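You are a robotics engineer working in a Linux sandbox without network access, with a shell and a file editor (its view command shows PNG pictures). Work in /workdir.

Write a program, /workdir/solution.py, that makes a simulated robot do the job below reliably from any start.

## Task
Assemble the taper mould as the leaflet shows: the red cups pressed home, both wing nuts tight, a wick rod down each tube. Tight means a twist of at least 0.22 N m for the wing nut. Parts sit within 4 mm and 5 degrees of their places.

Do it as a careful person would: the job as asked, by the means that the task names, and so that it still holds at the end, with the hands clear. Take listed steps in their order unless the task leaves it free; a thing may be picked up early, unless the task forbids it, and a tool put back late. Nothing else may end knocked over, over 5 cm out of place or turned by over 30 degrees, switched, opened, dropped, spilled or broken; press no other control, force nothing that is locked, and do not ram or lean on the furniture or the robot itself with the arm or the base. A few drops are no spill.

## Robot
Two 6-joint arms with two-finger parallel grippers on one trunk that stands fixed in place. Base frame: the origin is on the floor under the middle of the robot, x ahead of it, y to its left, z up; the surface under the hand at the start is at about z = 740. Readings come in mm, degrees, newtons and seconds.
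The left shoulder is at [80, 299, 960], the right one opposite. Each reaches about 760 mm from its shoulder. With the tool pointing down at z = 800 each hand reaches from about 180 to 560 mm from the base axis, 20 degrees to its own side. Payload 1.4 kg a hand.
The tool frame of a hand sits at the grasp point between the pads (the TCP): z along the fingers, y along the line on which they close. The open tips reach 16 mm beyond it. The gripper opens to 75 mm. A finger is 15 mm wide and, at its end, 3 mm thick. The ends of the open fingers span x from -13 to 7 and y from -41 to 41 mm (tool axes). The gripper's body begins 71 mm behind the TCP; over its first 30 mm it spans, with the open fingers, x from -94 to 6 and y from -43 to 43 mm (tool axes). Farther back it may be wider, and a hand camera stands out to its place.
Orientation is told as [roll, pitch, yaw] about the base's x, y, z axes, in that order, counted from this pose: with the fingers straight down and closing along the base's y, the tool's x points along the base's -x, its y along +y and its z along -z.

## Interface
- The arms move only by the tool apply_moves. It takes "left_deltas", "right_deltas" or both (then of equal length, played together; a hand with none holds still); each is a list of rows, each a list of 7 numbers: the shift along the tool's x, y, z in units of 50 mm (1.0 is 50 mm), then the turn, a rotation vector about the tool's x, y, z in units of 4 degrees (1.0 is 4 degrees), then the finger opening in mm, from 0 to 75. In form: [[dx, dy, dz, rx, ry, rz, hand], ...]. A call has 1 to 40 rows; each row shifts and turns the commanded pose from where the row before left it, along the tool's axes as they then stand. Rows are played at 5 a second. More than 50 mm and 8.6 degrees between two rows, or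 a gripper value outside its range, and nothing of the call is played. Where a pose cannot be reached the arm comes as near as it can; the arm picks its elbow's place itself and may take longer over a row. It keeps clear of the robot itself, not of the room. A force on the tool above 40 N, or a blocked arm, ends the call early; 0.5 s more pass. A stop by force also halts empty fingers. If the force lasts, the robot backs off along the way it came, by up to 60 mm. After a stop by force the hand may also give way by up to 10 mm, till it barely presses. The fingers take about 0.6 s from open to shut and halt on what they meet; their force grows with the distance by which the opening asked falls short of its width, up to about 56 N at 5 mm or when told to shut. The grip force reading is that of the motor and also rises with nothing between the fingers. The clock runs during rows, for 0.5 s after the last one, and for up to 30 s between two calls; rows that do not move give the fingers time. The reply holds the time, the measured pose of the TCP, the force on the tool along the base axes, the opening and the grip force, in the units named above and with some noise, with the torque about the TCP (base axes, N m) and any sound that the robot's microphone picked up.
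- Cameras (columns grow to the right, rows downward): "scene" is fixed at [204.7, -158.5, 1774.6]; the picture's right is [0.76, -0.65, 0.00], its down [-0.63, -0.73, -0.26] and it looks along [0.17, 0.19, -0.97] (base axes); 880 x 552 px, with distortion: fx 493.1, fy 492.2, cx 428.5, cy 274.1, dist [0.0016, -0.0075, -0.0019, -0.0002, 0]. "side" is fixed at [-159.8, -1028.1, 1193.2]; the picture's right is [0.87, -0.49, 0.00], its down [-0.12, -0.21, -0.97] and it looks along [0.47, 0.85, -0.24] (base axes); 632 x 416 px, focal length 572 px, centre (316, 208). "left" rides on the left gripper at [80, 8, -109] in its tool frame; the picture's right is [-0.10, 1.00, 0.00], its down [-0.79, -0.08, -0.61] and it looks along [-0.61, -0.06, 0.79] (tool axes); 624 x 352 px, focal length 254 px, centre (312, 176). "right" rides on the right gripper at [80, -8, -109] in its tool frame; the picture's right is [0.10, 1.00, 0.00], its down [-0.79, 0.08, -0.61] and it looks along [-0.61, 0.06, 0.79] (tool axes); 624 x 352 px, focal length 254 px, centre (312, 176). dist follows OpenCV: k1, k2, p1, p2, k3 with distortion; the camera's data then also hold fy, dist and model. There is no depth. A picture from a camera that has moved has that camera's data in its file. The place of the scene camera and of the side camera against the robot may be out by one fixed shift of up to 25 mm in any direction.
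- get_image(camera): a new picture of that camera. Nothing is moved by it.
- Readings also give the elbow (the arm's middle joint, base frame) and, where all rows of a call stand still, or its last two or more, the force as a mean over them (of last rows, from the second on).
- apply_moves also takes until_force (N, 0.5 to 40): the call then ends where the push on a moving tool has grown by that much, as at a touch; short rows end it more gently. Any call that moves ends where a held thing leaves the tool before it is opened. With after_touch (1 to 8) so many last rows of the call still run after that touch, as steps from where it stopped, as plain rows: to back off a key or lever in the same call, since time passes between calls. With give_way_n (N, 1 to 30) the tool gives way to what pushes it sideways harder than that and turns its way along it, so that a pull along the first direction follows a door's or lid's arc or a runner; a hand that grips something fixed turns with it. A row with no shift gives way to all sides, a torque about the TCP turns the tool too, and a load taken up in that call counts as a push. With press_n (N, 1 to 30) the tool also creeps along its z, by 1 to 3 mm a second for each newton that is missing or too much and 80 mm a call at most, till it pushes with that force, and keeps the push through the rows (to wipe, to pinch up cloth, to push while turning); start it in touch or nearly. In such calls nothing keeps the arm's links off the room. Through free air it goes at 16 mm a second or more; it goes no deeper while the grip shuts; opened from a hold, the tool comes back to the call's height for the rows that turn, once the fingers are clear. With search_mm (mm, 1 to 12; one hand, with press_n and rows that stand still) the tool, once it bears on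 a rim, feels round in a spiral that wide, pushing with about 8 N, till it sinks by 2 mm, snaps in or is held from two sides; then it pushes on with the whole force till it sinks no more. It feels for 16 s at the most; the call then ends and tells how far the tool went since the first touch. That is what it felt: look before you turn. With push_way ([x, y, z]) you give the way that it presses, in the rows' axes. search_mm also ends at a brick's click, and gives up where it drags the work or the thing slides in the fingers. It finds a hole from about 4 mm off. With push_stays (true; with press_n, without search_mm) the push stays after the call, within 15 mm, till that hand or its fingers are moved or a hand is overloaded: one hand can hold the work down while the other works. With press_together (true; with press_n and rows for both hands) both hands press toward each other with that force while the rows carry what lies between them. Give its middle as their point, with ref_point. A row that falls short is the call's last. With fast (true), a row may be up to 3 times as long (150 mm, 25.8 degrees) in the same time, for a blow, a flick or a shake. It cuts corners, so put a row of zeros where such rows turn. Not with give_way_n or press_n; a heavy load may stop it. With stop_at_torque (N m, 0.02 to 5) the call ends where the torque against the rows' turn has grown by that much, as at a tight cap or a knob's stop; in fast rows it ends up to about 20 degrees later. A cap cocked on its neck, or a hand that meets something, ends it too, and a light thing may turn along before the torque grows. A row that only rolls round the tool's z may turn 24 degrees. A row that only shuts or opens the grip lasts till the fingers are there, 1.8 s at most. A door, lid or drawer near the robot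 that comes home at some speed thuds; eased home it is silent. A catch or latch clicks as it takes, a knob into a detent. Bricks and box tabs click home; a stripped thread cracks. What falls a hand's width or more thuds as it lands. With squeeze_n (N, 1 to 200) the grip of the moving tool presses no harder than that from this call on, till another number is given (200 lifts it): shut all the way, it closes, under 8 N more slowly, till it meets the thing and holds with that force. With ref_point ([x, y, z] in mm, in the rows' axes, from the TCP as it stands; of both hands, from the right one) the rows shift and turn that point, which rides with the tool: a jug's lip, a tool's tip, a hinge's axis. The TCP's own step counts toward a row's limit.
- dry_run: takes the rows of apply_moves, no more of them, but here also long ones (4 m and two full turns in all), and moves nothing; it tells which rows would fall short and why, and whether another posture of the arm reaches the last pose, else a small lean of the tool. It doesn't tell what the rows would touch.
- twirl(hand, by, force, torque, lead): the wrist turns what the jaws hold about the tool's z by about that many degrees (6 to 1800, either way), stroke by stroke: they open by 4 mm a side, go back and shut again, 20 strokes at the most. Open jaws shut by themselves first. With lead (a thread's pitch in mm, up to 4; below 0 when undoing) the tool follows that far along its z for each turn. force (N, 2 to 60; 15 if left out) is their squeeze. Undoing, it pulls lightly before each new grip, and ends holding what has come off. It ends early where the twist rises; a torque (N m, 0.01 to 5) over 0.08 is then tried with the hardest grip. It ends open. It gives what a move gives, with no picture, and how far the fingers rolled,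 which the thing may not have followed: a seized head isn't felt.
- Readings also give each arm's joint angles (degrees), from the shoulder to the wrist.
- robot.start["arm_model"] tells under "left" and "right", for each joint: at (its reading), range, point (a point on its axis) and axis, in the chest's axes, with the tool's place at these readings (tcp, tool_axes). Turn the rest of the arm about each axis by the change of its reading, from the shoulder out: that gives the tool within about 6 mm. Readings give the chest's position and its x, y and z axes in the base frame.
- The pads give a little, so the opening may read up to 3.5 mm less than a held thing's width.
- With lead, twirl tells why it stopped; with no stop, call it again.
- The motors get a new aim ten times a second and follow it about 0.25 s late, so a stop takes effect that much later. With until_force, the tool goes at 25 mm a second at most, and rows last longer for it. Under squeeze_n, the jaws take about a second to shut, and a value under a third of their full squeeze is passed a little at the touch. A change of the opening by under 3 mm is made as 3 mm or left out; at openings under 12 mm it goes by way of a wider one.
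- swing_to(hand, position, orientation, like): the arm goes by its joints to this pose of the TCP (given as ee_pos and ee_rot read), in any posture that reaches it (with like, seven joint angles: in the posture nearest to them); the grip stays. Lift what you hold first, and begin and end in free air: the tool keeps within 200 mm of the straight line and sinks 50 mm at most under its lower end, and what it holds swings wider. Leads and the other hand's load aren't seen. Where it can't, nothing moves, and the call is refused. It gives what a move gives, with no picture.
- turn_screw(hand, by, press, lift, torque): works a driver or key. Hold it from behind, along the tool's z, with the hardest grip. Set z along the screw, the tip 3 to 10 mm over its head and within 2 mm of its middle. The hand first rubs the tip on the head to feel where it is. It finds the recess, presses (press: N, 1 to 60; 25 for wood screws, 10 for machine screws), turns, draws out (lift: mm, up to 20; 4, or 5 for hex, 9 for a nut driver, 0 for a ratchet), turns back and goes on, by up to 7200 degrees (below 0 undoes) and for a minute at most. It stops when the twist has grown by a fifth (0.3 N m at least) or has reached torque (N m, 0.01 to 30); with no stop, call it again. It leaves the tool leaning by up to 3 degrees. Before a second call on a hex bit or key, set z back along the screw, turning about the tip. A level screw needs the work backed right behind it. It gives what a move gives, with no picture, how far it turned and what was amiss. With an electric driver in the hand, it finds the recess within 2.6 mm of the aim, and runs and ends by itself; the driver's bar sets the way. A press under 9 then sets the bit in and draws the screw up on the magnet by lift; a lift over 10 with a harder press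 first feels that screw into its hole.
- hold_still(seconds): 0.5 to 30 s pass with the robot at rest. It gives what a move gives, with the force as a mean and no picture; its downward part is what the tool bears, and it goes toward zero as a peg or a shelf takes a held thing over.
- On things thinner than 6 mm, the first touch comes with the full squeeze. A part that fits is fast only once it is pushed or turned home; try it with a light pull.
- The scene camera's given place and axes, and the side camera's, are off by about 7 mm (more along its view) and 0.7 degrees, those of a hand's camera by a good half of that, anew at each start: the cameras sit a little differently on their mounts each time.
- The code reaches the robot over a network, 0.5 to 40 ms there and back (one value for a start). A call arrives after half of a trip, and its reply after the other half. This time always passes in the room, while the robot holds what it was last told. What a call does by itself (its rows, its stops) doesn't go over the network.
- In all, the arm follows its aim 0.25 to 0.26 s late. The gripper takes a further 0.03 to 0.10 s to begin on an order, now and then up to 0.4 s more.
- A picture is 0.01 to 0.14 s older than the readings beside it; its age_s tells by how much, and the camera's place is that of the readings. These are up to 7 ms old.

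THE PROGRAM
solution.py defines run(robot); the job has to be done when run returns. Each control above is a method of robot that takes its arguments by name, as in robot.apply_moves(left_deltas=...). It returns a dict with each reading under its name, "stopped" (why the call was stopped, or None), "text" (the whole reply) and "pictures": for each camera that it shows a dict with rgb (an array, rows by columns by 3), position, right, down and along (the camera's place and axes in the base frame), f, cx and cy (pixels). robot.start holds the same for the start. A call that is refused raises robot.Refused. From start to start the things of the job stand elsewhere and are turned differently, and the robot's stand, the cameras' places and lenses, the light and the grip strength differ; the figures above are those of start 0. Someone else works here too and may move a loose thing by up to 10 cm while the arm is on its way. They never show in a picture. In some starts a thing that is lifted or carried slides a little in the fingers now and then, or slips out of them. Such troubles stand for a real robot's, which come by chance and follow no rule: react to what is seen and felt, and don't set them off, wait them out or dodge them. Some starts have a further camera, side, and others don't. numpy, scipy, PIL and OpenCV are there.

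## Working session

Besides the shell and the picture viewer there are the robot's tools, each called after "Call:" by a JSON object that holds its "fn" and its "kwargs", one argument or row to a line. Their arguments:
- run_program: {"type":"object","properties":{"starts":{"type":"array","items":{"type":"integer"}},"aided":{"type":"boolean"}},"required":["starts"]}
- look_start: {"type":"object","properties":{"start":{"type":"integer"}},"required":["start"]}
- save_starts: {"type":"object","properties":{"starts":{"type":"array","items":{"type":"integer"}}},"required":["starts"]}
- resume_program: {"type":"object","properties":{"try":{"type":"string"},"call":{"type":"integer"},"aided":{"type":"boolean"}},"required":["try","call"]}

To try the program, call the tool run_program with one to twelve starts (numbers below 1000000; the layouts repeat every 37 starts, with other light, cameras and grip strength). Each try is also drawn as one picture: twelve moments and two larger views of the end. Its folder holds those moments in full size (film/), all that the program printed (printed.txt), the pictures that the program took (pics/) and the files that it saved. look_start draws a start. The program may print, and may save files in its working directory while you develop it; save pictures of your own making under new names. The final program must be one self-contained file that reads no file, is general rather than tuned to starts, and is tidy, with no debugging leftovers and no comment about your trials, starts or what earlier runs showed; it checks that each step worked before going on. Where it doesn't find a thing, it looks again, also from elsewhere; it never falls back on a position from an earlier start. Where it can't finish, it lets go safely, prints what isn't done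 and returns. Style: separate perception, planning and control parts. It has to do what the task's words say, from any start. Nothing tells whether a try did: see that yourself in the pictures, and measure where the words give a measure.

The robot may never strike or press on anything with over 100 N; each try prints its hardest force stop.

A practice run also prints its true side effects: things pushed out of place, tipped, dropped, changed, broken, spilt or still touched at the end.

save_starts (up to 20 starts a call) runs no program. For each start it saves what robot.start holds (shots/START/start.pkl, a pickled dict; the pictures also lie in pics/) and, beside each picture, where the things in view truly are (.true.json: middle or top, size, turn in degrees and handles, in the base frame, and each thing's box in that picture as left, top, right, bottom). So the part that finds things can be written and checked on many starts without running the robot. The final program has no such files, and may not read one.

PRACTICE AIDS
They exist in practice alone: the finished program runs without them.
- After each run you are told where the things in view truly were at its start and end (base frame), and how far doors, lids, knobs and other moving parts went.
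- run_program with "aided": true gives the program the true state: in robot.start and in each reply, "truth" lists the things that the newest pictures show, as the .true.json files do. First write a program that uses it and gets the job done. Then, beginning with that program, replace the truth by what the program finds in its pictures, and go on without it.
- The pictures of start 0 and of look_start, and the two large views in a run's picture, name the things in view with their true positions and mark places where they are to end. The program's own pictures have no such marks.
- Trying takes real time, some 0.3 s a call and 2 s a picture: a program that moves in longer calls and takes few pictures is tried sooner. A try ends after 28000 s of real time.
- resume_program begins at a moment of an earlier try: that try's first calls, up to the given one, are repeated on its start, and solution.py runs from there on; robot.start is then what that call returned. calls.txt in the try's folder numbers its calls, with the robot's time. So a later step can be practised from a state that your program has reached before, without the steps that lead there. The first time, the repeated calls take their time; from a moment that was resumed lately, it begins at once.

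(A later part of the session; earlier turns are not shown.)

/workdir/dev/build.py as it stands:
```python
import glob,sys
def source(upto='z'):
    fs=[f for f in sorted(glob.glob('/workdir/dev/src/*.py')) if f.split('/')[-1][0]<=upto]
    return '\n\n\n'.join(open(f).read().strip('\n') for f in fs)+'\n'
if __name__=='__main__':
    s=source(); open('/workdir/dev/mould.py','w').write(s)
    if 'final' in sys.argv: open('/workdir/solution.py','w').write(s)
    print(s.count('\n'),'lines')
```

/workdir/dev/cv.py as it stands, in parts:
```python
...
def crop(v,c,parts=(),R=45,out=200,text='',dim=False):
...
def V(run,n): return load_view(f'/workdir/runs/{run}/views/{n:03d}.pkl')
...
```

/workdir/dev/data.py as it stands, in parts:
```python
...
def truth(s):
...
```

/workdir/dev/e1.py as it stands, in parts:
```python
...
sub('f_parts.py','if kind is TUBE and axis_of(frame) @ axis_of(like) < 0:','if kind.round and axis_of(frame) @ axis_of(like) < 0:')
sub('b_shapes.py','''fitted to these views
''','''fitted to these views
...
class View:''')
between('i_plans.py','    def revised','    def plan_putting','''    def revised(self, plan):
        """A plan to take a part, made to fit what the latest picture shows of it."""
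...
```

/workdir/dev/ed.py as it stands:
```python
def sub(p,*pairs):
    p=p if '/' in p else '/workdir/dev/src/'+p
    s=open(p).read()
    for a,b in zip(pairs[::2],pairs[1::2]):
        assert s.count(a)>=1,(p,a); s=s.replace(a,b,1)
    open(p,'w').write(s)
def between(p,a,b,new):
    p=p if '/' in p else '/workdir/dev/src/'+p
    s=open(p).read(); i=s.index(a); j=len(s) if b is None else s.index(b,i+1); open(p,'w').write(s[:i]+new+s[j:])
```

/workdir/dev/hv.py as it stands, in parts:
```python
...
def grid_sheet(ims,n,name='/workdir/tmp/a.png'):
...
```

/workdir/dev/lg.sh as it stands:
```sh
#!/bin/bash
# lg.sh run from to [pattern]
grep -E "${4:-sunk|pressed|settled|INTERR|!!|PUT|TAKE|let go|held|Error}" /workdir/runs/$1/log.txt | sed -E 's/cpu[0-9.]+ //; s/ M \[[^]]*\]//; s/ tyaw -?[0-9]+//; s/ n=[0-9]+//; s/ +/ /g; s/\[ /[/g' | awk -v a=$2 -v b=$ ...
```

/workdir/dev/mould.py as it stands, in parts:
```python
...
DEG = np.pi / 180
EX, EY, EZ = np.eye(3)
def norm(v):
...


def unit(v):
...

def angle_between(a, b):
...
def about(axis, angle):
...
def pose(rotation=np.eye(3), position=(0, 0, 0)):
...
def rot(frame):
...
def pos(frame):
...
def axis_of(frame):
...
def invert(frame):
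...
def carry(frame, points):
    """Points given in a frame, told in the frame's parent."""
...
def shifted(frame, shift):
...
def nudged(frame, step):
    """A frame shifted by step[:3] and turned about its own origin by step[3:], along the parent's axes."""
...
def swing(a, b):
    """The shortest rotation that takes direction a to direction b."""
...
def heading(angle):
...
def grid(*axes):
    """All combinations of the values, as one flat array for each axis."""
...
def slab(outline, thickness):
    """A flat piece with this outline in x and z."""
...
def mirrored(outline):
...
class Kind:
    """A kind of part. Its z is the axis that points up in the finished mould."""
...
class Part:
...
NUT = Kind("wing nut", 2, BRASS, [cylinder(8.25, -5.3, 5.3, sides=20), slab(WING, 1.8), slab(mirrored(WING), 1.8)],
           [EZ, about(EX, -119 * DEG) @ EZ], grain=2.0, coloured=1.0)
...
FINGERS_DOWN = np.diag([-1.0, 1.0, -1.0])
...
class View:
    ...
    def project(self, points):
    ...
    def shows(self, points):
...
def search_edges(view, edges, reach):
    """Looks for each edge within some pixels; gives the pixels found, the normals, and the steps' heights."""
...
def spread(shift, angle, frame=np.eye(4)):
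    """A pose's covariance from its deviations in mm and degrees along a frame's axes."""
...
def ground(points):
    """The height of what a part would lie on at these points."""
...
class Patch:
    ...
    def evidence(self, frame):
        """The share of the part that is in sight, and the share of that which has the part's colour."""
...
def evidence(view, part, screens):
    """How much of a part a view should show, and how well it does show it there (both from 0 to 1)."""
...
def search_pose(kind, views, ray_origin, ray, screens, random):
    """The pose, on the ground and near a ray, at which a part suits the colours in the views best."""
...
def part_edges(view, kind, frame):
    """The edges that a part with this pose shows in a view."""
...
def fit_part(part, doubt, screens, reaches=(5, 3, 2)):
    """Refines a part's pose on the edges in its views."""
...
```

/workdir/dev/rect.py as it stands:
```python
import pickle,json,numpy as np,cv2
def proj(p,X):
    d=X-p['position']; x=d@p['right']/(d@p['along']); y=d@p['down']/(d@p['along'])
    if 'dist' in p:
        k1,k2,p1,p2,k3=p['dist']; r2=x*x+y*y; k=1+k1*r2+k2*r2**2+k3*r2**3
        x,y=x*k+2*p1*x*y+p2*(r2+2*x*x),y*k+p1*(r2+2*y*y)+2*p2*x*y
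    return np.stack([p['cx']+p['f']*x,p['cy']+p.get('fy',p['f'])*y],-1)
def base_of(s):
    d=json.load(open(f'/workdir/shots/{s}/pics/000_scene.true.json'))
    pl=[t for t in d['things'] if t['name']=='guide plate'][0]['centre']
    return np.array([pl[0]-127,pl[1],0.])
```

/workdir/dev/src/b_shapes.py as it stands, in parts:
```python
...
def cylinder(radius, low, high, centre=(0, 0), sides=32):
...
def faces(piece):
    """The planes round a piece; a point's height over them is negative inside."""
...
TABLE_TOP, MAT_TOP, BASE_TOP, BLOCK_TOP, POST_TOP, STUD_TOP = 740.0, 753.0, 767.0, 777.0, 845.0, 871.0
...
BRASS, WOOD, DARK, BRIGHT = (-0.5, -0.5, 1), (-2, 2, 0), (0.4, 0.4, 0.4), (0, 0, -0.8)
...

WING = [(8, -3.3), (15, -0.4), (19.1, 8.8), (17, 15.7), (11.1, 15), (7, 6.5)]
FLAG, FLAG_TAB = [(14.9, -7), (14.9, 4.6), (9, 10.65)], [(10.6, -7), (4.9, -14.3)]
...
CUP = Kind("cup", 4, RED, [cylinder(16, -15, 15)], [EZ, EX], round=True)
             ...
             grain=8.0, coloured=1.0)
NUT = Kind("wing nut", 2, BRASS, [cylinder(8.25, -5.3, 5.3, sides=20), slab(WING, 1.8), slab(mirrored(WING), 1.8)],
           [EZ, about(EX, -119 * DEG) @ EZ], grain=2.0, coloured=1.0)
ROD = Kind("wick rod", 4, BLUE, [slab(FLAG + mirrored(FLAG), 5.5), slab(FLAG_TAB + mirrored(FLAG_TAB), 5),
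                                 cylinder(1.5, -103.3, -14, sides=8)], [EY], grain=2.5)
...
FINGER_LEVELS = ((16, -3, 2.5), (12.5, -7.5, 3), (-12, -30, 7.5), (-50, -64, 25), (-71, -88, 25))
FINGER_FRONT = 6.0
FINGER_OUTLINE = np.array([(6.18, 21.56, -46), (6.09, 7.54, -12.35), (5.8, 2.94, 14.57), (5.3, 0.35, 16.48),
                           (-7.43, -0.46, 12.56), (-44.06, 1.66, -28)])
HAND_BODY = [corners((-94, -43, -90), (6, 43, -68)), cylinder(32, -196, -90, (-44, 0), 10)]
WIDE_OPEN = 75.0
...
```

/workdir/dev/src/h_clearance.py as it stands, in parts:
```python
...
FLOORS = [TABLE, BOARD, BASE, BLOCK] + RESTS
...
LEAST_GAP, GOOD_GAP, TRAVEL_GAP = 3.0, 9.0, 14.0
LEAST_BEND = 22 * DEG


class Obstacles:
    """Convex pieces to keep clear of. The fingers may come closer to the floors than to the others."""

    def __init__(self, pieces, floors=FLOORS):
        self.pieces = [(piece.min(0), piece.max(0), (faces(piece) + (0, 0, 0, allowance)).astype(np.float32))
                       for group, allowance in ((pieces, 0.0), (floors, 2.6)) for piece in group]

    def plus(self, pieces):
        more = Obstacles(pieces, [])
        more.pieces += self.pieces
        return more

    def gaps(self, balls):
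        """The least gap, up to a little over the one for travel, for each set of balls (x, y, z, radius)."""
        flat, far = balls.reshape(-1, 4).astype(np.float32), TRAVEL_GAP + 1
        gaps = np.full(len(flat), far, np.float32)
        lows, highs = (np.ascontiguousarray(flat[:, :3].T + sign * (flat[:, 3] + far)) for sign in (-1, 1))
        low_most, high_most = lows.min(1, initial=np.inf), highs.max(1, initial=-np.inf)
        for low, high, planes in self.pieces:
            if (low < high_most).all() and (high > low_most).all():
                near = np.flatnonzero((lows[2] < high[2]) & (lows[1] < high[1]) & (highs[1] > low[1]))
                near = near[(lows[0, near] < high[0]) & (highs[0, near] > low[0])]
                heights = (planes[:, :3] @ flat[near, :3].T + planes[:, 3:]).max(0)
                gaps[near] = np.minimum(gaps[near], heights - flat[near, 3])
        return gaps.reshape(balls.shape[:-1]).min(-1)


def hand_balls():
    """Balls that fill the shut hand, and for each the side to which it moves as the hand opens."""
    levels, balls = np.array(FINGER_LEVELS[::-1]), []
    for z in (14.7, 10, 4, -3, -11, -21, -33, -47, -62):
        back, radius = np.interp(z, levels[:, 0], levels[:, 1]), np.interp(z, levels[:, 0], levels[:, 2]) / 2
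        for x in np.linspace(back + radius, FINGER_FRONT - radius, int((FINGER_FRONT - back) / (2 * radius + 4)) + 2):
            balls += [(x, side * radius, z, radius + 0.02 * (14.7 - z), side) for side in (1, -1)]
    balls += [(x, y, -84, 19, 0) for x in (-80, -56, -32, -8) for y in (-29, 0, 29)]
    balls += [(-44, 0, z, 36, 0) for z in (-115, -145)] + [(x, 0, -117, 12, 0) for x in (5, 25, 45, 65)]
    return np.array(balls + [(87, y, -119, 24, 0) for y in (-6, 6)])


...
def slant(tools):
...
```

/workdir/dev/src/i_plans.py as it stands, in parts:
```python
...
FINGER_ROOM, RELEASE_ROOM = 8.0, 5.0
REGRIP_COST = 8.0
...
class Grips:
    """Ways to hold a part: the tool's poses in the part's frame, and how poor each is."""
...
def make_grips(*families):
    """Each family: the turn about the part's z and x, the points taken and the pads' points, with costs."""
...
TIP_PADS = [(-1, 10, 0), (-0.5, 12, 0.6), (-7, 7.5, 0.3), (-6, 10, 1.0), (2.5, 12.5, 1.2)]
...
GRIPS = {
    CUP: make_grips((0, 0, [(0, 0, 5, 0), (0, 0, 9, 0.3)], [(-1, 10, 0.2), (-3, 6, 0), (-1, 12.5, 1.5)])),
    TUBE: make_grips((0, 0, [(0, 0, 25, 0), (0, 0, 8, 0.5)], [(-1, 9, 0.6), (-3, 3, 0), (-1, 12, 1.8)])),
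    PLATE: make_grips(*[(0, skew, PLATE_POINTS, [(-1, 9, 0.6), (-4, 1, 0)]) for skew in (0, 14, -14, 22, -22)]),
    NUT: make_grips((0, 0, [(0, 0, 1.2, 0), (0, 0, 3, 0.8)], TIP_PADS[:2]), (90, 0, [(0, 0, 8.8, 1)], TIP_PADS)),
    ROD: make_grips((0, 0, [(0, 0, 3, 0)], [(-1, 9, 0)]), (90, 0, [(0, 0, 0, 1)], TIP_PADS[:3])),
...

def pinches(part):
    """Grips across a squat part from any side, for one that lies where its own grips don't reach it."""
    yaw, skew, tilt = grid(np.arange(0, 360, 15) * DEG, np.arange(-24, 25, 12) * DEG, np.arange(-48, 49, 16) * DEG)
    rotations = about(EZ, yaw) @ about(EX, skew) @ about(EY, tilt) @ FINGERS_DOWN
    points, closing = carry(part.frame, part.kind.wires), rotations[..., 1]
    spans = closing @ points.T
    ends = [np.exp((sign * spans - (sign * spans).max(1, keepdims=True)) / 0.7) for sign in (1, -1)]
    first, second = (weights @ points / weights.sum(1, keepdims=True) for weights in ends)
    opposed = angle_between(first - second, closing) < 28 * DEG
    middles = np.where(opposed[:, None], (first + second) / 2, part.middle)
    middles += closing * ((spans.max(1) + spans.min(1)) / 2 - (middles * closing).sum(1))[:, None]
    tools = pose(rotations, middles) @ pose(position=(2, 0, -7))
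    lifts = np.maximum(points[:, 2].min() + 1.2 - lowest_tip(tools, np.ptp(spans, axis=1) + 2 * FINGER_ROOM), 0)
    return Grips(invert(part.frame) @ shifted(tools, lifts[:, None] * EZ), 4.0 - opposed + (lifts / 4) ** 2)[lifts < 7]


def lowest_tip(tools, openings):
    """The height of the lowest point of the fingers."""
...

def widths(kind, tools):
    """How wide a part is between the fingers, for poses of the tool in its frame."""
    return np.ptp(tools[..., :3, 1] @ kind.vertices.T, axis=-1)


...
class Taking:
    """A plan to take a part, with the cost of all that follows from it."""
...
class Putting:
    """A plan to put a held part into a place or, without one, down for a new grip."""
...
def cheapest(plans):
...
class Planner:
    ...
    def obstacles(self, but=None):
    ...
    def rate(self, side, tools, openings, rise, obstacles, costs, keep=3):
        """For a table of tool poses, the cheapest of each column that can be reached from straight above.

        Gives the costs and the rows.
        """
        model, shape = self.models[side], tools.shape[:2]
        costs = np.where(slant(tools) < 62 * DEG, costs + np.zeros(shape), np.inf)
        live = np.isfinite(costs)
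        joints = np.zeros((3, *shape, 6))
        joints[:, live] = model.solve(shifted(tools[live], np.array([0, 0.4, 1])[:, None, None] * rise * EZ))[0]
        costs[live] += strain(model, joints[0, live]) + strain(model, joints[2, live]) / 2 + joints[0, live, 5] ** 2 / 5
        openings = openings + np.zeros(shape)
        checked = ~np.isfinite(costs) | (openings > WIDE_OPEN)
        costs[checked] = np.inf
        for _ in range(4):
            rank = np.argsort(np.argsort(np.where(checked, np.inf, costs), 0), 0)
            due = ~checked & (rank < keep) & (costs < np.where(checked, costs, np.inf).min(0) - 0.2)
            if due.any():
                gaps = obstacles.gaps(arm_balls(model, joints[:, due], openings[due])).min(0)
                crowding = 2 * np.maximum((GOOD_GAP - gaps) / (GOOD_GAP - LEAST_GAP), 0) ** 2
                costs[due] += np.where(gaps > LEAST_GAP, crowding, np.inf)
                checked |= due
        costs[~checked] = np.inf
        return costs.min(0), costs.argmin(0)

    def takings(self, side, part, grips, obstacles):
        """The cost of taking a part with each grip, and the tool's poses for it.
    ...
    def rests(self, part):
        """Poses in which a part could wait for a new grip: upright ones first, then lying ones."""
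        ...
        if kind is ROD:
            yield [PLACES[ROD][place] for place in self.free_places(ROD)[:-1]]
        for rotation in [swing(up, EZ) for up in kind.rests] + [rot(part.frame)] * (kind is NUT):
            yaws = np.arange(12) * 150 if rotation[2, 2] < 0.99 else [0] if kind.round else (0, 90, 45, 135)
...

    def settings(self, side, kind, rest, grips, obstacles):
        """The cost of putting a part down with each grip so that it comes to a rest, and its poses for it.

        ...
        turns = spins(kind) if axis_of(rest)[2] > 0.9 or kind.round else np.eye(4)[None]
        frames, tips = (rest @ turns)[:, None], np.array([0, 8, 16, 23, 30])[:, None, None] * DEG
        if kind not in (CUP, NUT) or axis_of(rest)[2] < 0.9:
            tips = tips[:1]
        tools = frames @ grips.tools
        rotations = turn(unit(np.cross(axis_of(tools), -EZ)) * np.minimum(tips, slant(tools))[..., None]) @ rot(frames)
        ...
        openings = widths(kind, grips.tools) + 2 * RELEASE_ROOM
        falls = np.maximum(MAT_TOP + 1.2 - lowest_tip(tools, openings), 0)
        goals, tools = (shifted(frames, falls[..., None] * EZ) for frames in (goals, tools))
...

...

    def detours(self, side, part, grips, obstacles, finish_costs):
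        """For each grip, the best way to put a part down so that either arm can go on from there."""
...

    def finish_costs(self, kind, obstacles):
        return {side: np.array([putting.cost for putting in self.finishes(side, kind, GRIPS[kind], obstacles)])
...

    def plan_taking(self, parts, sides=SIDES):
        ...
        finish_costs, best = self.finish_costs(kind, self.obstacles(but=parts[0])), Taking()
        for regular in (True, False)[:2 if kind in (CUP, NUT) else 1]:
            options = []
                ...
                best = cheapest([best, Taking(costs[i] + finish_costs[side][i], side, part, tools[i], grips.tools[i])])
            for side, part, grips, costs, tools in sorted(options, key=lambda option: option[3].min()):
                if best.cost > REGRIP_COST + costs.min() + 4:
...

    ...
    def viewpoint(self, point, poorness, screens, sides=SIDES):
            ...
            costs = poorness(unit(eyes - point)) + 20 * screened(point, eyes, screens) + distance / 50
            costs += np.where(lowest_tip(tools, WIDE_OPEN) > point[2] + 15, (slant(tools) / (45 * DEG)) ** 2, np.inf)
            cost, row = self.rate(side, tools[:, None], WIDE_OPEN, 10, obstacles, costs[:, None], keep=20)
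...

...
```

```bash
cd /workdir && W=190 dev/lg.sh 016_start10 284 400 "sunk|stirred|pressed|INTERR|!!|PUT|TAKE|let go|Error|inspected|took|held|planned" | tail -50
```

```text
 284 558 planned 29.6
 285 566 TAKE right nut [44. -260.2 760. ] tilt 118 err [-0. -0.2 0. ] ttilt 119 cost 29.6 slant 5 open 54
 292 581 sunk [-0.1 1. 0.8] tcp [45.7 -264.3 770. ] sl 6 F [0.5 0.9 -0.5] w 54.3 g 0
 294 583 look2 r 80/107 s1 m[0.2 -0.1 -0.1] hf 56/84 s3 d[0.3 -0. -1.4 0.6 0.4 -1.2] held nut [44.3 -260.4 759.2] tilt 119 err [0.3 -0.4 -0.8] ttilt 119
 295 586 took tcp [44.4 -265.7 796.5] sl 6 F [1.3 0.9 -1.2] w 36.8 g 22
 295 586 PUT None cost 25.3 [-118.7 17.3 762.8] slant 5
 297 592 look3 r 43/50 s1 m[0. 0. 0.] hf 59/84 s1 d[-0.2 -0. -0.8 0.4 0.3 -0.5] held nut [-120.1 11.5 788.6] tilt 119 err [-0.1 -0.5 -0.4] ttilt 118
 299 597 sunk [0.2 1.1 -0.1] tcp [-122.9 10.7 770.9] sl 6 F [-0.4 -0.7 0.6] w 36.8 g 22
 300 598 let go nut [-120.8 14.5 760.1] tilt 119 err [-2.8 -2.5 0.1] ttilt 95 tcp [-123.4 9.9 771.3] sl 5 F [-0.1 -1.1 0.5] w 47.8 g 0
 301 599 planned 17.4
 301 599 TAKE right nut [-120.8 14.5 760.3] tilt 119 err [-2.8 -2.5 0.3] ttilt 95 cost 17.4 slant 51 open 54
 303 603 INTERRUPTED the part lies otherwise than it seemed
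 304 605 planned 20.8
 305 611 TAKE left nut [-118.9 15.3 760.5] tilt 105 err [-0.9 -1.7 0.5] ttilt 95 cost 20.8 slant 48 open 54
 312 625 sunk [1.2 -2.6 2.1] tcp [-120.8 5.8 772.1] sl 47 F [-0.2 0.7 1.2] w 53.7 g 0
 314 628 INTERRUPTED the fingers missed the wing nut
 315 630 planned 20.7
 315 630 TAKE left nut [-117.3 16.6 760.2] tilt 97 err [-13.3 4.6 0.2] ttilt 95 cost 20.7 slant 48 open 53
 317 632 INTERRUPTED the part isn't where it was
 318 633 planned 29.1
 318 633 TAKE left nut [-108.8 15. 760.6] tilt 120 err [-4.8 3. 0.6] ttilt 95 cost 29.1 slant 1 open 54
 325 652 sunk [1.3 -1.9 2.6] tcp [-105.2 15.8 773.3] sl 1 F [-1.6 1.1 0.6] w 52.6 g 0
 327 657 INTERRUPTED the fingers missed the wing nut
 328 659 planned 29.1
 328 659 TAKE left nut [-108.8 15. 760.6] tilt 120 err [-6.8 4. 0.6] ttilt 95 cost 29.1 slant 1 open 54
 330 662 INTERRUPTED the part isn't where it was
 331 665 planned 32.6
 332 676 TAKE right nut [-25.2 -270.5 759.8] tilt 120 err [-0.2 0.5 -0.2] ttilt 119 cost 32.6 slant 16 open 54
 338 690 sunk [0.1 0.4 0.5] tcp [-22.6 -268.4 770.1] sl 16 F [0.9 0.6 1.2] w 53.8 g 0
 340 691 look13 r 75/95 s4 m[0.5 0. -0.3] hf 61/75 s1 d[0. 0.2 0.5 -0.3 0.4 0.6] held nut [-25. -271.1 759.2] tilt 119 err [0. -0.1 -0.8] ttilt 119
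 341 693 took tcp [-23.3 -269.5 796.5] sl 16 F [1. 0.2 -0.6] w 36.8 g 21
 341 693 PUT None cost 25.6 [-89.3 -182.5 762.8] slant 16
 343 698 look14 r 31/32 s1 m[0. 0. 0.] hf 74/76 s1 d[0.5 0.1 -0.2 -0.3 -1.2 0.3] held nut [-91.1 -179.2 787.5] tilt 119 err [-0.1 -0.2 -0.5] ttilt 119
 345 703 sunk [0.7 1.6 -0. ] tcp [-90.7 -173.3 771.1] sl 16 F [0.2 0.4 -0.1] w 36.8 g 22
 346 704 let go nut [-89.8 -176.5 760.3] tilt 118 err [0.2 0.5 0.3] ttilt 119 tcp [-90.3 -173.8 771.1] sl 16 F [-0.3 0.6 -0.2] w 47.8 g 0
```

View /workdir/runs/016_start10/film.png

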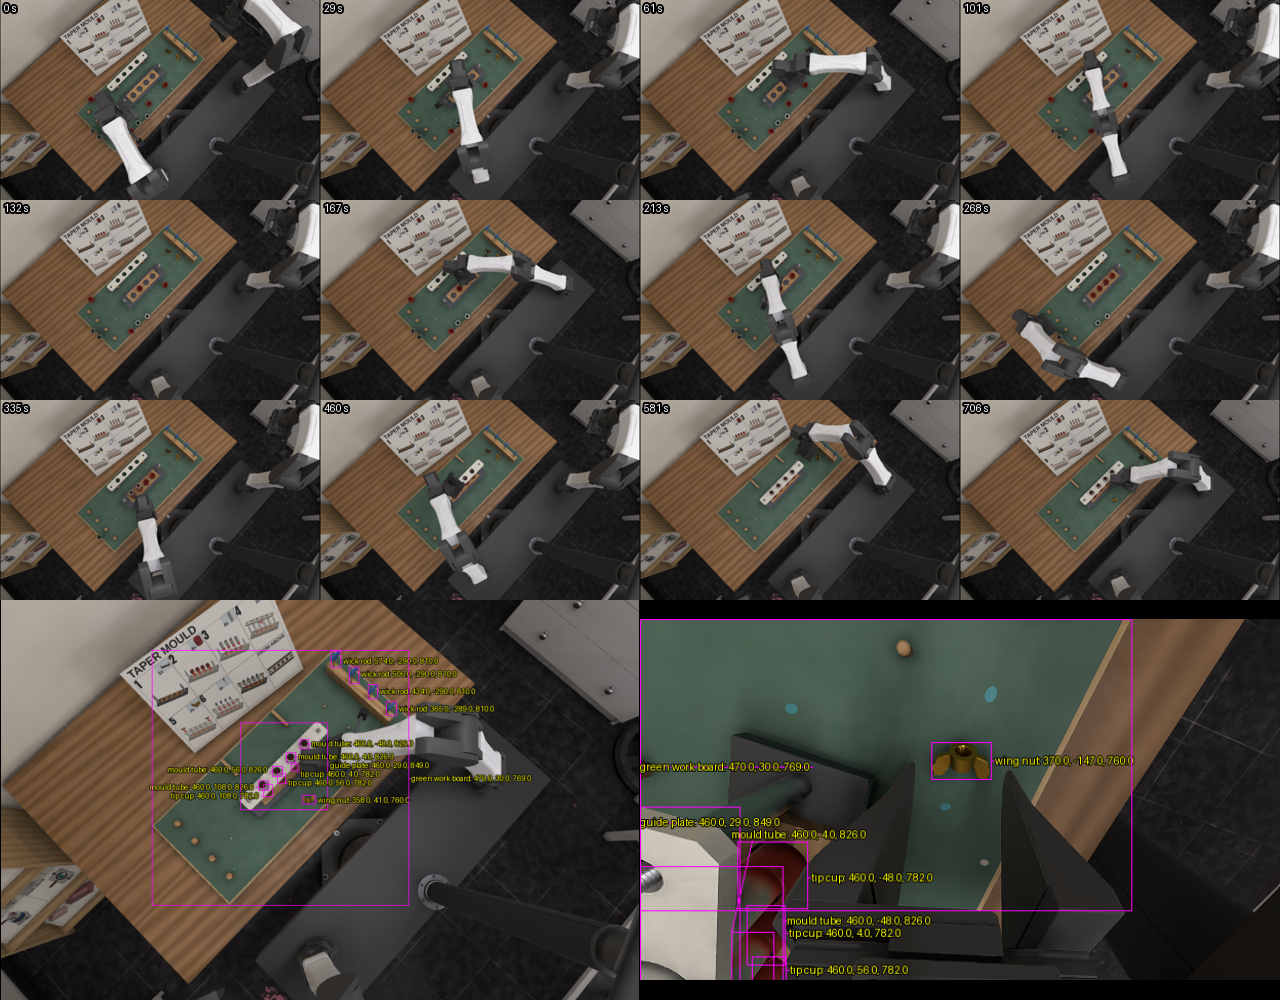

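```bash
cd /workdir/dev && cat > t23.py <<'E'
from data import *
for s in range(37):
    print(s,' | '.join(f"{t['c'].astype(int)} t{t['tilt']} y{t['yaw']:.0f}" for t in truth(s) if 'nut' in t['name']),end='   ' if s%2==0 else '\n')
E
python3 t23.py; cat > t24.py <<'E'
from cv import *
ims=[]
for n in (0,1,4,5,6,7,8,9,10):
    v=V('016_start10',n)
    for k,f,pl in v.parts:
        if k is NUT and v.shows(pos(f)[None])[0] and (n<2)==(f[1,3]<-100) and f[0,3]>(0 if n<2 else -200):
            ims.append(crop(v,pos(f),[(k,f)],R=30,out=260,text=f'{n} t{angle_between(axis_of(f),EZ)/DEG:.0f}'))
grid_sheet(ims,5)
E
python3 t24.py
```

```text
0 [ -89 -251  760] t119 y-45 | [ 103 -185  760] t119 y-54   1 [ 102 -234  760] t119 y-168 | [  -3 -234  760] t119 y-63
2 [  13 -395  748] t95 y29 | [  38 -255  760] t119 y78   3 [  26 -197  760] t119 y-39 | [ 125 -212  760] t119 y-76
4 [  45 -249  760] t119 y-46 | [   2 -205  760] t119 y-5   5 [ 102 -237  760] t119 y3 | [ -93 -242  760] t119 y177
6 [ -84 -269  760] t119 y-112 | [ -31 -276  760] t119 y-13   7 [ -90 -261  760] t119 y65 | [ -30 -252  760] t119 y-153
8 [ -17 -210  760] t119 y21 | [  57 -395  750] t82 y60   9 [  72 -256  760] t119 y-32 | [  11 -235  760] t119 y-105
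10 [ -25 -271  760] t119 y135 | [  44 -260  760] t119 y17   11 [-119 -379  757] t153 y-75 | [  11 -189  760] t119 y57
12 [ -92 -221  760] t119 y-56 | [ -88 -380  757] t154 y-40   13 [ -68 -387  750] t80 y163 | [  48 -217  760] t119 y25
14 [  96 -398  747] t95 y0 | [  85 -263  760] t119 y-54   15 [-104 -236  760] t119 y24 | [ -43 -205  760] t95 y52
16 [  12 -281  760] t119 y-107 | [   4 -214  760] t119 y-115   17 [ 103 -188  760] t119 y179 | [ -98 -186  760] t119 y-104
18 [  25 -363  760] t119 y-161 | [  -5 -247  760] t119 y-38   19 [ 105 -389  750] t85 y101 | [ -84 -244  760] t119 y38
20 [  94 -386  757] t154 y-48 | [ -17 -205  760] t119 y-56   21 [-104 -247  760] t119 y176 | [ -46 -240  760] t95 y123
22 [   7 -208  760] t119 y149 | [ 125 -231  760] t119 y-136   23 [   1 -387  752] t67 y179 | [   3 -235  760] t119 y-153
24 [  20 -189  760] t119 y116 | [  91 -270  760] t119 y85   25 [ -52 -257  760] t119 y-179 | [  18 -249  760] t119 y-70
26 [-107 -401  747] t95 y-20 | [ -66 -196  760] t119 y-16   27 [ -66 -254  760] t119 y73 | [ 113 -397  752] t8 y89
28 [ 125 -209  760] t119 y117 | [  -2 -211  760] t119 y12   29 [  56 -204  760] t119 y169 | [   7 -387  752] t58 y-172
30 [ -83 -195  760] t119 y-73 | [ -79 -400  748] t95 y173   31 [   6 -195  760] t119 y-88 | [ 110 -227  760] t119 y89
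32 [ -95 -275  760] t119 y-14 | [ 123 -250  760] t119 y71   33 [  26 -386  750] t77 y-36 | [-104 -253  760] t119 y49
34 [  63 -375  757] t154 y103 | [   7 -236  760] t119 y-35   35 [  -7 -249  760] t119 y77 | [-101 -371  760] t119 y-8
36 [  -2 -233  760] t119 y28 | [ -52 -387  751] t76 y-124   
```

View /workdir/tmp/a.png

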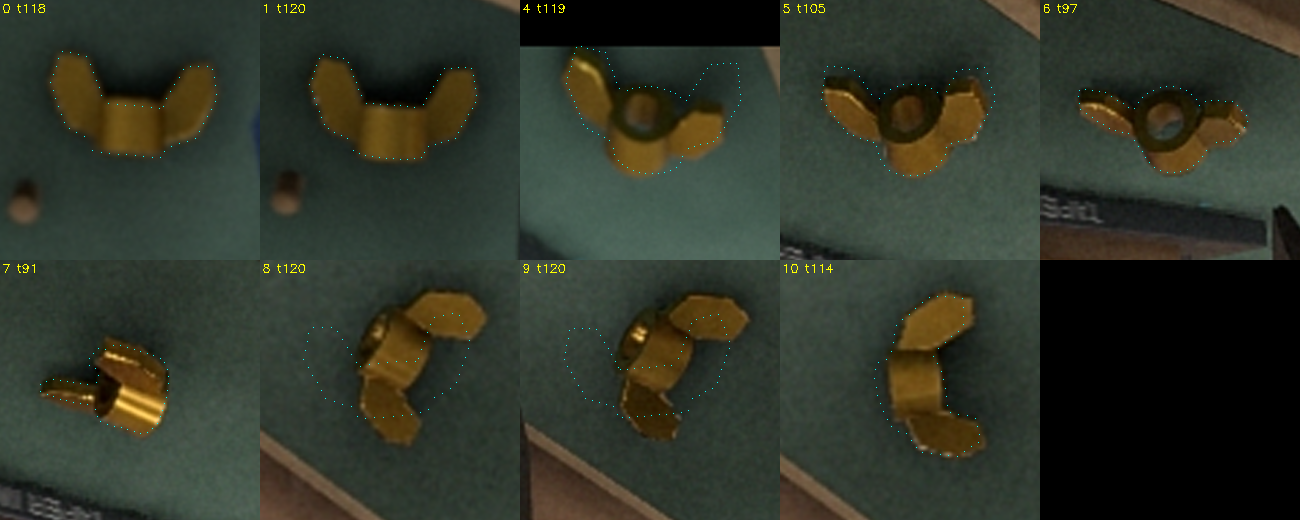

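```bash
cd /workdir/dev && cat > t25.py <<'E'
from cv import *
from scipy.optimize import least_squares
np.set_printoptions(precision=2)
def frustum(r0,r1,z0,z1,n=20):
    ring=heading(np.arange(n)*2*np.pi/n); return np.r_[r0*ring+z0*EZ,r1*ring+z1*EZ]
def pieces(p):
    W=list(map(tuple,p[4:16].reshape(6,2))); return [frustum(p[0],p[1],-5.3,p[2]),slab(W,p[3]),slab(mirrored(W),p[3])]
p0=np.r_[8.7,7.8,5.3,3.5,np.array(WING).ravel()]
def mk(p): return Kind('wing nut',2,BRASS,pieces(p),NUT.rests,grain=2.,coloured=1.)
groups=[((0,1),(44,-260)),((4,5,6),(-118,17)),((7,8,9),(-104,12)),((10,),(-102,11)),((11,12),(-25,-271)),((15,),(-90,-177))]
import glob
N=len(glob.glob('/workdir/runs/016_start10/views/*'))
rng=np.random.default_rng(0); G=[]
for ns,c in groups:
    vs=[V('016_start10',n) for n in ns if n<N]
    if not vs: continue
    eye=pos(vs[-1].camera); f=search_pose(NUT,vs,eye,np.r_[c,760]-eye,FIXED_SCREENS,rng); G.append([vs,f])
p=p0.copy()
for it in range(6):
    K=mk(p); M=[]
    for g in G:
        fit=fit_part(Part(K,g[1],g[0]),spread(2,8),FIXED_SCREENS); g[1]=fit.frame
        if it in(0,5): print(fit.found,fit.sought,rot(g[1])[2],np.arccos(g[1][2,2])/DEG,carry(g[1],K.vertices)[:,2].min())
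        for v in g[0]:
            e=part_edges(v,K,g[1]); e=e[v.shows(e[:,0])]; px,nr,st=search_edges(v,e,3); ok=st>.15
            loc=carry(invert(g[1]),e[ok,0]); V0=K.vertices
            # attach each sample to the two nearest vertices along its direction
            d=e[ok,1]@rot(g[1]); off=V0[None]-loc[:,None]; t=(off*d[:,None]).sum(-1); perp=norm(off-t[...,None]*d[:,None])
            a=np.argmin(perp+100*(t>1e-6),1); b=np.argmin(perp+100*(t<=1e-6),1); r=np.arange(len(a))
            w=-t[r,a]/(t[r,b]-t[r,a]+1e-9); M.append((len(M),G.index(g) if 0 else [x is g for x in G].index(True),v,a,b,w,px[ok],nr[ok]))
    def res(x):
        Vx=np.concatenate(pieces(x[:16])); R=[(x[:16]-p0)*np.r_[1,1,1,.5,np.ones(12)]*1.0]
        for _,gi,v,a,b,w,px,nr in M:
            f=nudged(G[gi][1],x[16+6*gi:22+6*gi]*[1,1,1,.05,.05,.05]); P=carry(f,Vx[a]*(1-w[:,None])+Vx[b]*w[:,None]); R.append(((px-v.project(P))*nr).sum(1))
        return np.concatenate(R+[x[16:]*.3])
    s=least_squares(res,np.r_[p,np.zeros(6*len(G))],loss='cauchy',f_scale=.5); p=s.x[:16]
    for gi,g in enumerate(G): g[1]=nudged(g[1],s.x[16+6*gi:22+6*gi]*[1,1,1,.05,.05,.05])
print(p)
K=mk(p); grid_sheet([crop(v,carry(g[1],K.middle),[(K,g[1])],R=26,out=220) for g in G for v in g[0]],6)
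E
python3 t25.py
```

```text
110 130 [ 0.04  0.88 -0.47] 117.72856203093546 751.1147361449165
181 204 [ 0.28 -0.96 -0.07] 94.21746406878356 752.0346781688494
136 176 [ 0.28 -0.96 -0.09] 95.02833033768682 752.213779573393
40 55 [-0.18  0.93 -0.32] 108.77592711647229 751.8949981830843
110 114 [ 0.    0.82 -0.57] 125.05732586263365 749.4017704238399
107 128 [ 0.24  0.8  -0.55] 123.388717154755 753.5933351193979
192 207 [ 0.27 -0.95 -0.15] 98.51234524941101 752.5038762395409
150 168 [ 0.26 -0.96 -0.09] 95.2730575568401 752.6922398049986
48 56 [-0.25  0.95 -0.18] 100.4864476266189 754.0696742965943
116 118 [-0.02  0.88 -0.47] 118.18428001493935 751.5773472613263
[ 8.34  7.15  6.35  3.02  7.89 -2.9  14.82  0.18 18.77  8.1  16.96 15.16 11.79 14.05  7.56  6.19]
```

View /workdir/tmp/a.png

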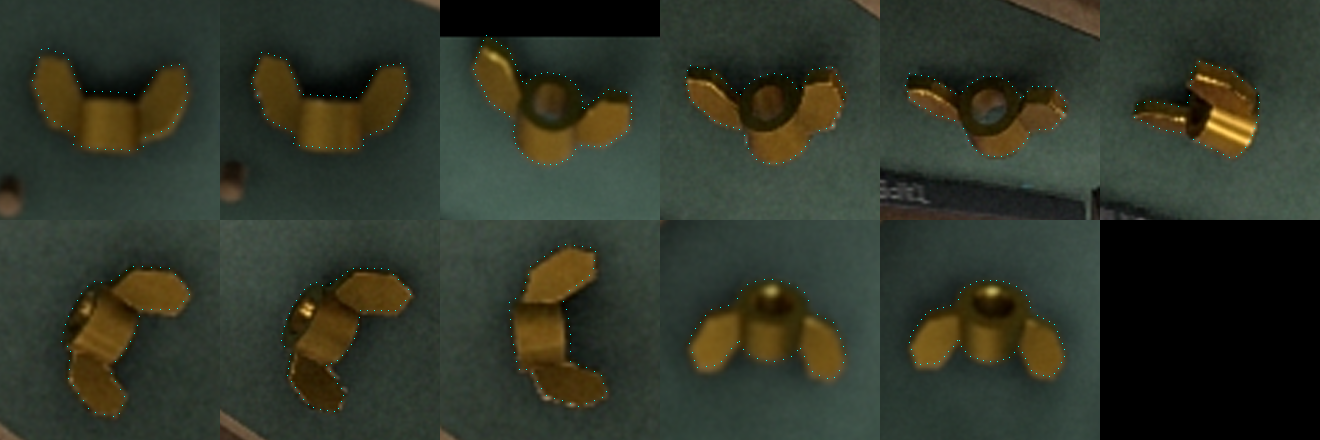

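```bash
cd /workdir/dev && cat > e3.py <<'E'
from ed import *
sub('b_shapes.py','WING = [(8, -3.3), (15, -0.4), (19.1, 8.8), (17, 15.7), (11.1, 15), (7, 6.5)]',
'WING = [(7.9, -2.9), (14.9, 0.2), (18.95, 8.1), (17, 15.4), (11.7, 14.2), (7.3, 6.2)]\nHUB = np.r_[cylinder(8.4, -5.3, 0, sides=20)[:20], cylinder(7.2, 0, 6.3, sides=20)[20:]]')
between('b_shapes.py','NUT = Kind','ROD = Kind','''NUT = Kind("wing nut", 2, BRASS, [HUB, slab(WING, 3.1), slab(mirrored(WING), 3.1)],
           unit([EZ, (0.27, 0.96, -0.09), (-0.27, 0.96, -0.09), (0, 0.875, -0.485)]), grain=2.0, coloured=1.0)
''')
sub('b_shapes.py','FINGER_FRONT = 6.0\n','FINGER_FRONT = 6.0\nFINGER_PAD = np.array([(x, 0, z) for z, back, _ in FINGER_LEVELS[:3] for x in (back, FINGER_FRONT)])\n')
between('h_clearance.py','class Obstacles','def hand_balls','''class Obstacles:
    """Convex pieces to keep clear of. The fingertips may come closer to the floors than to the others."""

    def __init__(self, pieces, floors=FLOORS):
        self.pieces = [(piece.min(0), piece.max(0), faces(piece).astype(np.float32), is_floor)
                       for group, is_floor in ((pieces, False), (floors, True)) for piece in group]

    def plus(self, pieces):
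        more = Obstacles(pieces, [])
        more.pieces += self.pieces
        return more

    def gaps(self, balls, at_work=False):
        """The least gap, up to a little over the one for travel, for each set of balls (x, y, z, radius)."""
        flat, far = balls.reshape(-1, 4).astype(np.float32), TRAVEL_GAP + 1
        gaps = np.full(len(flat), far, np.float32)
        lows, highs = (np.ascontiguousarray(flat[:, :3].T + sign * (flat[:, 3] + far)) for sign in (-1, 1))
        low_most, high_most = lows.min(1, initial=np.inf), highs.max(1, initial=-np.inf)
        for low, high, planes, is_floor in self.pieces:
            if (low < high_most).all() and (high > low_most).all():
                near = np.flatnonzero((lows[2] < high[2]) & (lows[1] < high[1]) & (highs[1] > low[1]))
                near = near[(lows[0, near] < high[0]) & (highs[0, near] > low[0])]
                heights = (planes[:, :3] @ flat[near, :3].T + planes[:, 3:]).max(0) - flat[near, 3]
                if is_floor and at_work:
                    heights = np.where(flat[near, 3] < FINGERTIP_BALL, 5 + 4 * heights, heights + 1)
                gaps[near] = np.minimum(gaps[near], heights)
        return gaps.reshape(balls.shape[:-1]).min(-1)


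''')
sub('h_clearance.py','LEAST_BEND = 22 * DEG\n','LEAST_BEND = 22 * DEG\nFINGERTIP_BALL = 5.0  # only the balls of the fingertips are smaller than this\n')
sub('i_plans.py','joints[:, due], openings[due])).min(0)','joints[:, due], openings[due]), at_work=True).min(0)',
'''    NUT: make_grips((0, 0, [(0, 0, 1.2, 0), (0, 0, 3, 0.8)], TIP_PADS[:2]), (90, 0, [(0, 0, 8.8, 1)], TIP_PADS)),''',
'''    NUT: make_grips((0, 0, [(0, 0, 0.5, 0)], TIP_PADS[:2]), (90, 0, [(0, 0, 8.1, 1)], [(-2, 7, 0)])),''')
between('i_plans.py','def pinches','def widths','''def pinches(part, any_way):
    """Grips across a squat part as it lies: along its x, or from any side."""
    yaw, skew, tilt = grid(np.arange(0, 360, 15 if any_way else 180) * DEG, np.array([0, -12, 12, -24, 24])[:1 + 4 * any_way] * DEG,
                           np.arange(-48, 49, 12 if any_way else 4) * DEG)
    across = np.arctan2(part.frame[1, 0], part.frame[0, 0]) + np.pi / 2
    rotations = about(EZ, across + yaw) @ about(EX, skew) @ about(EY, tilt) @ FINGERS_DOWN
    points, closing = carry(part.frame, part.kind.wires), rotations[..., 1]
    spans = closing @ points.T
    ends = np.stack([np.exp((sign * spans - (sign * spans).max(1, keepdims=True)) / 0.7) for sign in (1, -1)], 1)
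    contacts = ends @ points / ends.sum(-1, keepdims=True)
    opposed = angle_between(contacts[:, 0] - contacts[:, 1], closing) < 28 * DEG
    contacts = np.where(opposed[:, None, None], contacts, part.middle)
    lowest = np.take_along_axis(contacts, contacts[..., 2:].argmin(1)[:, None], 1)[:, 0]
    lowest += closing * ((spans.max(1) + spans.min(1)) / 2 - (lowest * closing).sum(1))[:, None]
    sideways = np.arange(-10, 11, 2.0)[:, None, None] * unit(np.cross(closing, EZ))
    tools = shifted(pose(rotations, lowest) @ pose(position=(2, 0, -7)), sideways)
    tools = shifted(tools, np.maximum(1 - tip_clearance(tools, np.ptp(spans, axis=1) + 2 * FINGER_ROOM), 0)[..., None] * EZ)
    edges = faces(FINGER_PAD[:, ::2])
    margins = -(carry(invert(tools), contacts)[..., ::2] @ edges[:, :2].T + edges[:, 2]).max(-1).max(-1)
    best = (np.minimum(margins, 4) - 0.01 * norm(sideways)).argmax(0), np.arange(len(yaw))
    costs = 3.0 * ~opposed + abs(np.sin(yaw)) + np.maximum(2.5 - margins[best], 0) ** 2 / 2
    return Grips(invert(part.frame) @ tools[best], costs)[margins[best] > -0.5]


def tip_clearance(tools, openings):
    """How high the fingertips stay over the ground as they open this wide."""
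    sides = (np.asarray(openings)[..., None] / 2 + 3) * np.array([-1, -0.5, 0.5, 1])
    points = (carry(tools, FINGER_PAD)[..., None, :, :] + sides[..., None, None] * tools[..., None, None, :3, 1])
    return (points[..., 2] - ground(points)).min((-1, -2))


''')
sub('i_plans.py','''costs += np.where(lowest_tip(tools, WIDE_OPEN) > point[2] + 15,''','''costs += np.where(pos(tools)[:, 2] > point[2] + 30,''',
'''        frames, tips = (rest @ turns)[:, None], np.array([0, 8, 16, 23, 30])[:, None, None] * DEG
        if kind not in (CUP, NUT) or axis_of(rest)[2] < 0.9:
            tips = tips[:1]
''','''        frames, tips = (rest @ turns)[:, None], np.array([0, 10, 19, 26, 32, 37])[:, None, None] * DEG
        if kind is not NUT and (kind is not CUP or axis_of(rest)[2] < 0.9):
            tips = tips[:1]
''',
'falls = np.maximum(MAT_TOP + 1.2 - lowest_tip(tools, openings), 0)','falls = np.maximum(1 - tip_clearance(tools, openings), 0)',
'''        for rotation in [swing(up, EZ) for up in kind.rests] + [rot(part.frame)] * (kind is NUT):''','''        for rotation in [swing(up, EZ) for up in kind.rests]:''')
between('i_plans.py','    def detours','    def finish_costs','''    def prospect(self, part, obstacles, finish_costs):
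        """The cost of going on with a part that waits somewhere, by the better arm."""
        pinched = part.kind is NUT and part.tilt > 30 * DEG
        grips = pinches(part, False) if pinched else GRIPS[part.kind]
        awry = slant(grips.tools) / DEG
        righting = np.where(awry < (86 if pinched else 76), 4 + (np.maximum(awry - 55, 0) / 12) ** 2, 2 * REGRIP_COST)
        return min((self.takings(side, part, grips, obstacles)[0]
                    + np.minimum(np.inf if pinched else finish_costs[side], REGRIP_COST + righting)).min()
                   for side in self.models)

    def detours(self, side, part, grips, obstacles, finish_costs):
        """For each grip, the best way to put a part down so that either arm can go on from there."""
        kind, best = part.kind, [Putting()] * len(grips.costs)
        for rests in self.rests(part):
            found = 0
            for rest in rests:
                costs, goals = self.settings(side, kind, rest, grips, obstacles)
                if np.isfinite(costs).any():
                    waiting = Part(kind, rest)
                    prospect = min(self.prospect(waiting, obstacles.plus(waiting.pieces), finish_costs), 4 * REGRIP_COST)
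                    best = [cheapest([old, Putting(REGRIP_COST + cost + prospect, goal)])
                            for old, cost, goal in zip(best, costs, goals)]
                    found += prospect < REGRIP_COST + (4 if axis_of(rest)[2] > 0.9 else 8)
                    if found > 2:
                        return best
            if found:
                break
        return best

''')
between('i_plans.py','        for regular in (True, False)','            for side, part, grips, costs, tools in sorted','''        for any_way in (False, True)[:2 if kind in (CUP, NUT) else 1]:
            options = []
            for part in parts:
                grips = pinches(part, any_way) if any_way or (kind is NUT and part.tilt > 30 * DEG) else GRIPS[kind]
                options += [(side, part, grips, *self.takings(side, part, grips, obstacles))
                            for side in sides if len(grips.costs)]
            for side, part, grips, costs, tools in options:
                if grips is GRIPS[kind]:
                    i = np.argmin(costs + finish_costs[side])
                    best = cheapest([best, Taking(costs[i] + finish_costs[side][i], side, part, tools[i], grips.tools[i])])
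''')
E
python3 e3.py && python3 build.py && cat t17.py
```

```text
2142 lines
"""planner on true layouts"""
from t14 import *
def true_parts(s,rng):
    P=[]
    for t in truth(s):
        k=kind_of(t); c=t['c']
        if k is None: continue
        if k is ROD: f=racked_rod(c[0])
        elif k is PLATE: f=resting_plate()
        elif k is NUT:
            R=about(EZ,t['yaw']*DEG)@about(EX,t['tilt']*DEG)
            if t['tilt'] in(95,153,154): R=R@about(EZ,22*DEG)
            f=lowered(k,pose(R,c-R@[0,0,5]))
        elif t['tilt']<5: f=pose(position=c)
        else:
            out=np.array([np.sign(c[0]),0,0.]) if abs(c[1])<385 and abs(c[0])>160 else EY
            if k is TUBE: f=pose(swing(EZ,out),c)
            else: f=pose(turn(np.cross(EZ,out)*t['tilt']*DEG),c)
        P.append(Part(k,f))
    return P
def world(s):
    rng=np.random.default_rng(0); v=SV[s][1]; W=Workspace(v.B,rng); W.prepare(prep(v),'scene'); W.parts=true_parts(s,rng)
    M={a:ArmModel(sh,pose(position=(80,0,-109))) for a,sh in zip(SIDES,v.arms)}
    return W,Planner(W,M)
SV=pickle.load(open('/workdir/tmp/sv.pkl','rb'))
if __name__=='__main__':
  kinds=[k for k in(CUP,TUBE,PLATE,NUT,ROD)]
  for s in map(int,sys.argv[1:]):
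    W,P=world(s); t0=time.time(); o=f'{s} {base_of(s)[:2].astype(int)}'
    for k in kinds:
        o+=' '+k.name.split()[-1][0].upper()+':'; n=0
        while W.loose(k) and n<10:
            n+=1; tk=P.plan_taking(W.loose(k))
            if not np.isfinite(tk.cost):
                o+=' FAIL'+str([(p.middle[:2].astype(int).tolist(),round(p.tilt/DEG)) for p in W.loose(k)])
                for p,i in zip(W.loose(k),P.free_places(k)): p.frame=PLACES[k][i]; p.place=i
                break
            pt=P.plan_putting(tk.side,tk.part,tk.grip)
            if not np.isfinite(pt.cost): o+=' NOPUT'; break
            o+=f" {tk.side[0]}{slant(tk.tool)/DEG:.0f}>{slant(pt.goal@tk.grip)/DEG:.0f}"
            if k is PLATE: o+=f' sk{np.arcsin(abs(tk.tool[2,1]))/DEG:.0f} off{abs(pos(tk.tool@pose(position=(-4,0,1)))[1]):.0f}'
            if pt.place is None:
                o+='s' ; tk.part.frame=pt.goal if k is ROD else lowered(k,levelled(k,pt.goal))
                if tk.part.tilt>.1: o+='L'
            else: tk.part.frame,tk.part.place=pt.goal,pt.place
    print(o,f'{time.time()-t0:.0f}s',flush=True)
```

```bash
cd /workdir/dev && grep -E "look|TAKE|\* " ../runs/015_start25/log.txt | awk '$1>=215 || $1<36' | grep -E "tube|look" | cut -c1-110 | tail -32; cat > t26.py <<'E'
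from cv import *
import glob
run='015_start25'; N=len(glob.glob(f'/workdir/runs/{run}/views/*')); ims=[]
for n in range(N-14,N):
    v=V(run,n)
    for k,c,yaw,tilt in v.truth:
        if k is TUBE and (tilt>50 or norm(c[:2]-(36,222))<30) and v.shows(c[None])[0] and c[0]>-150:
            P=[Part(k,f) for k,f,pl in v.parts if k is TUBE and norm(pos(f)-c)<30]
            q=''
            if P or tilt>50:
                f=P[0].frame if P else last; last=f; q=' %.2f %.2f'%evidence(v,Part(TUBE,f),FIXED_SCREENS)
            ims.append(crop(v,c,[(TUBE,p.frame) for p in P],R=60,out=220,text=f'{n}'+q))
grid_sheet(ims,6)
E
python3 t26.py
```

```text
  11   24   look2 l 113/114 s1 m[ 0.1 -0.  -0. ] cpu0.2 n=44124
  13   28   look3 l 330/380 s1 m[-0.1 -0.  -0. ] cpu0.3 n=44124
  15   31   look4 l 380/408 s1 m[-0.1 -0.1  0.1] cpu0.4 n=44124
  17   36   look5 l 319/382 s3 m[-0.1  0.1  0. ] cpu0.4 n=44124
  19   38   look6 l 298/354 s2 m[ 0.2 -0.1  0.2] cpu0.4 n=44124
  22   45   look7 r 398/434 s2 m[-0.  0.  0.] cpu0.6 n=44124
  24   49   look8 r 323/341 s2 m[-0.1  0.2 -0.2] cpu0.4 n=44124
  26   56   look9 r 124/140 s1 m[-0.  -0.2 -0. ] cpu0.3 n=44124
  28   60   look10 r 355/400 s2 m[0.1 0.1 0.2] cpu0.3 n=44124
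  30   63   look11 r 342/358 s1 m[-0.   0.  -0.1] cpu0.2 n=44124
  32   68   look12 r 351/392 s2 m[0.2 0.1 0.2] cpu0.3 n=44124
  34   70   look13 r 375/409 s2 m[ 0.2 -0.1  0.3] cpu0.4 n=44124
  34   70    * None tube [-191.2  188.   752. ] tilt 90 err [-0.2  3.   0. ] ttilt 90 tyaw 90
  34   70    * None tube [-111.5  177.5  794. ] tilt 0 err [-0.5 -0.5  0. ] ttilt 0 tyaw -61
  34   70    * None tube [ 37. 221. 794.] tilt 0 err [ 1. -1.  0.] ttilt 0 tyaw 117
  34   70    * None tube [136.  342.5 794. ] tilt 0 err [ 0.  -0.5  0. ] ttilt 0 tyaw 169
 217  393   look57 r 231/264 s6 m[-0.7  0.3 -0.1] cpu0.2 n=04124
 218  399 TAKE left tube [135.5 342.3 793.8] tilt 0 err [-0.5 -0.7 -0.2] ttilt 0 tyaw 169 cost 0.4 slant 15 op
 220  403   look58 l 55/61 s2 m[-0.2  0.2 -0.3] cpu0.1 n=03124
 222  404   look59 l 49/57 s1 m[-0. -0.  0.] cpu0.1 n=03124
 227  413   look60 l 47/52 s0 m[-0. -0.  0.] cpu0.1 hf 60/64 s4 d[-1.  -0.1  1.8 -0.3  1.3  0.1] held tube [13
 230  418   look61 l 164/213 s1 m[ 0.2 -0.1 -0.1] cpu0.4 hf 56/64 s2 d[-0.7 -0.4  1.3 -0.1  1.1  0. ] held tub
 235  427   look62 l 156/206 s4 m[ 0.  -0.5  0.3] cpu0.4 hf 55/64 s2 d[-0.9 -0.2  1.5 -0.2  1.   0.1] held tub
 239  434   look63 l 160/213 s12 m[0.8 0.1 0.4] cpu0.4 hf 55/64 s2 d[-0.6 -0.4  1.2 -0.1  1.   0. ] held tube 
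 248  465   look64 l 167/227 s1 m[-0.2  0.   0.1] cpu0.3 n=02124
 248  465 TAKE left tube [ 75.7 183.1 764.8] tilt 90 err [ 4.7  1.1 -0.2] ttilt 90 tyaw 42 cost 14.0 slant 8 o
 250  468   look65 l 18/196 s0 m[-0.  0.  0.] cpu0.7 n=02133
 252  470   look66 l 160/188 s6 m[-0.8 -0.1  0.2] cpu0.3 n=02133
 257  480   look67 l 134/159 s20 m[-1.4 -0.1 -0. ] cpu0.3 hf 66/120 s5 d[-1.1 -0.4  2.3  0.2 -0.6 -0.1] held t
 260  486   look68 l 87/106 s1 m[-0.   0.1 -0.1] cpu0.3 hf 42/120 s2 d[-0.4 -0.6  0.9 -0.   0.4 -0.7] held tub
 265  500 TAKE right tube [-119.6   74.5  765. ] tilt 90 err [ 0.4  0.5 -0. ] ttilt 90 tyaw 0 cost 4.7 slant 4
 267  506   look69 r 122/153 s8 m[ 0.6 -0.2  0.1] cpu0.2 n=00133
```

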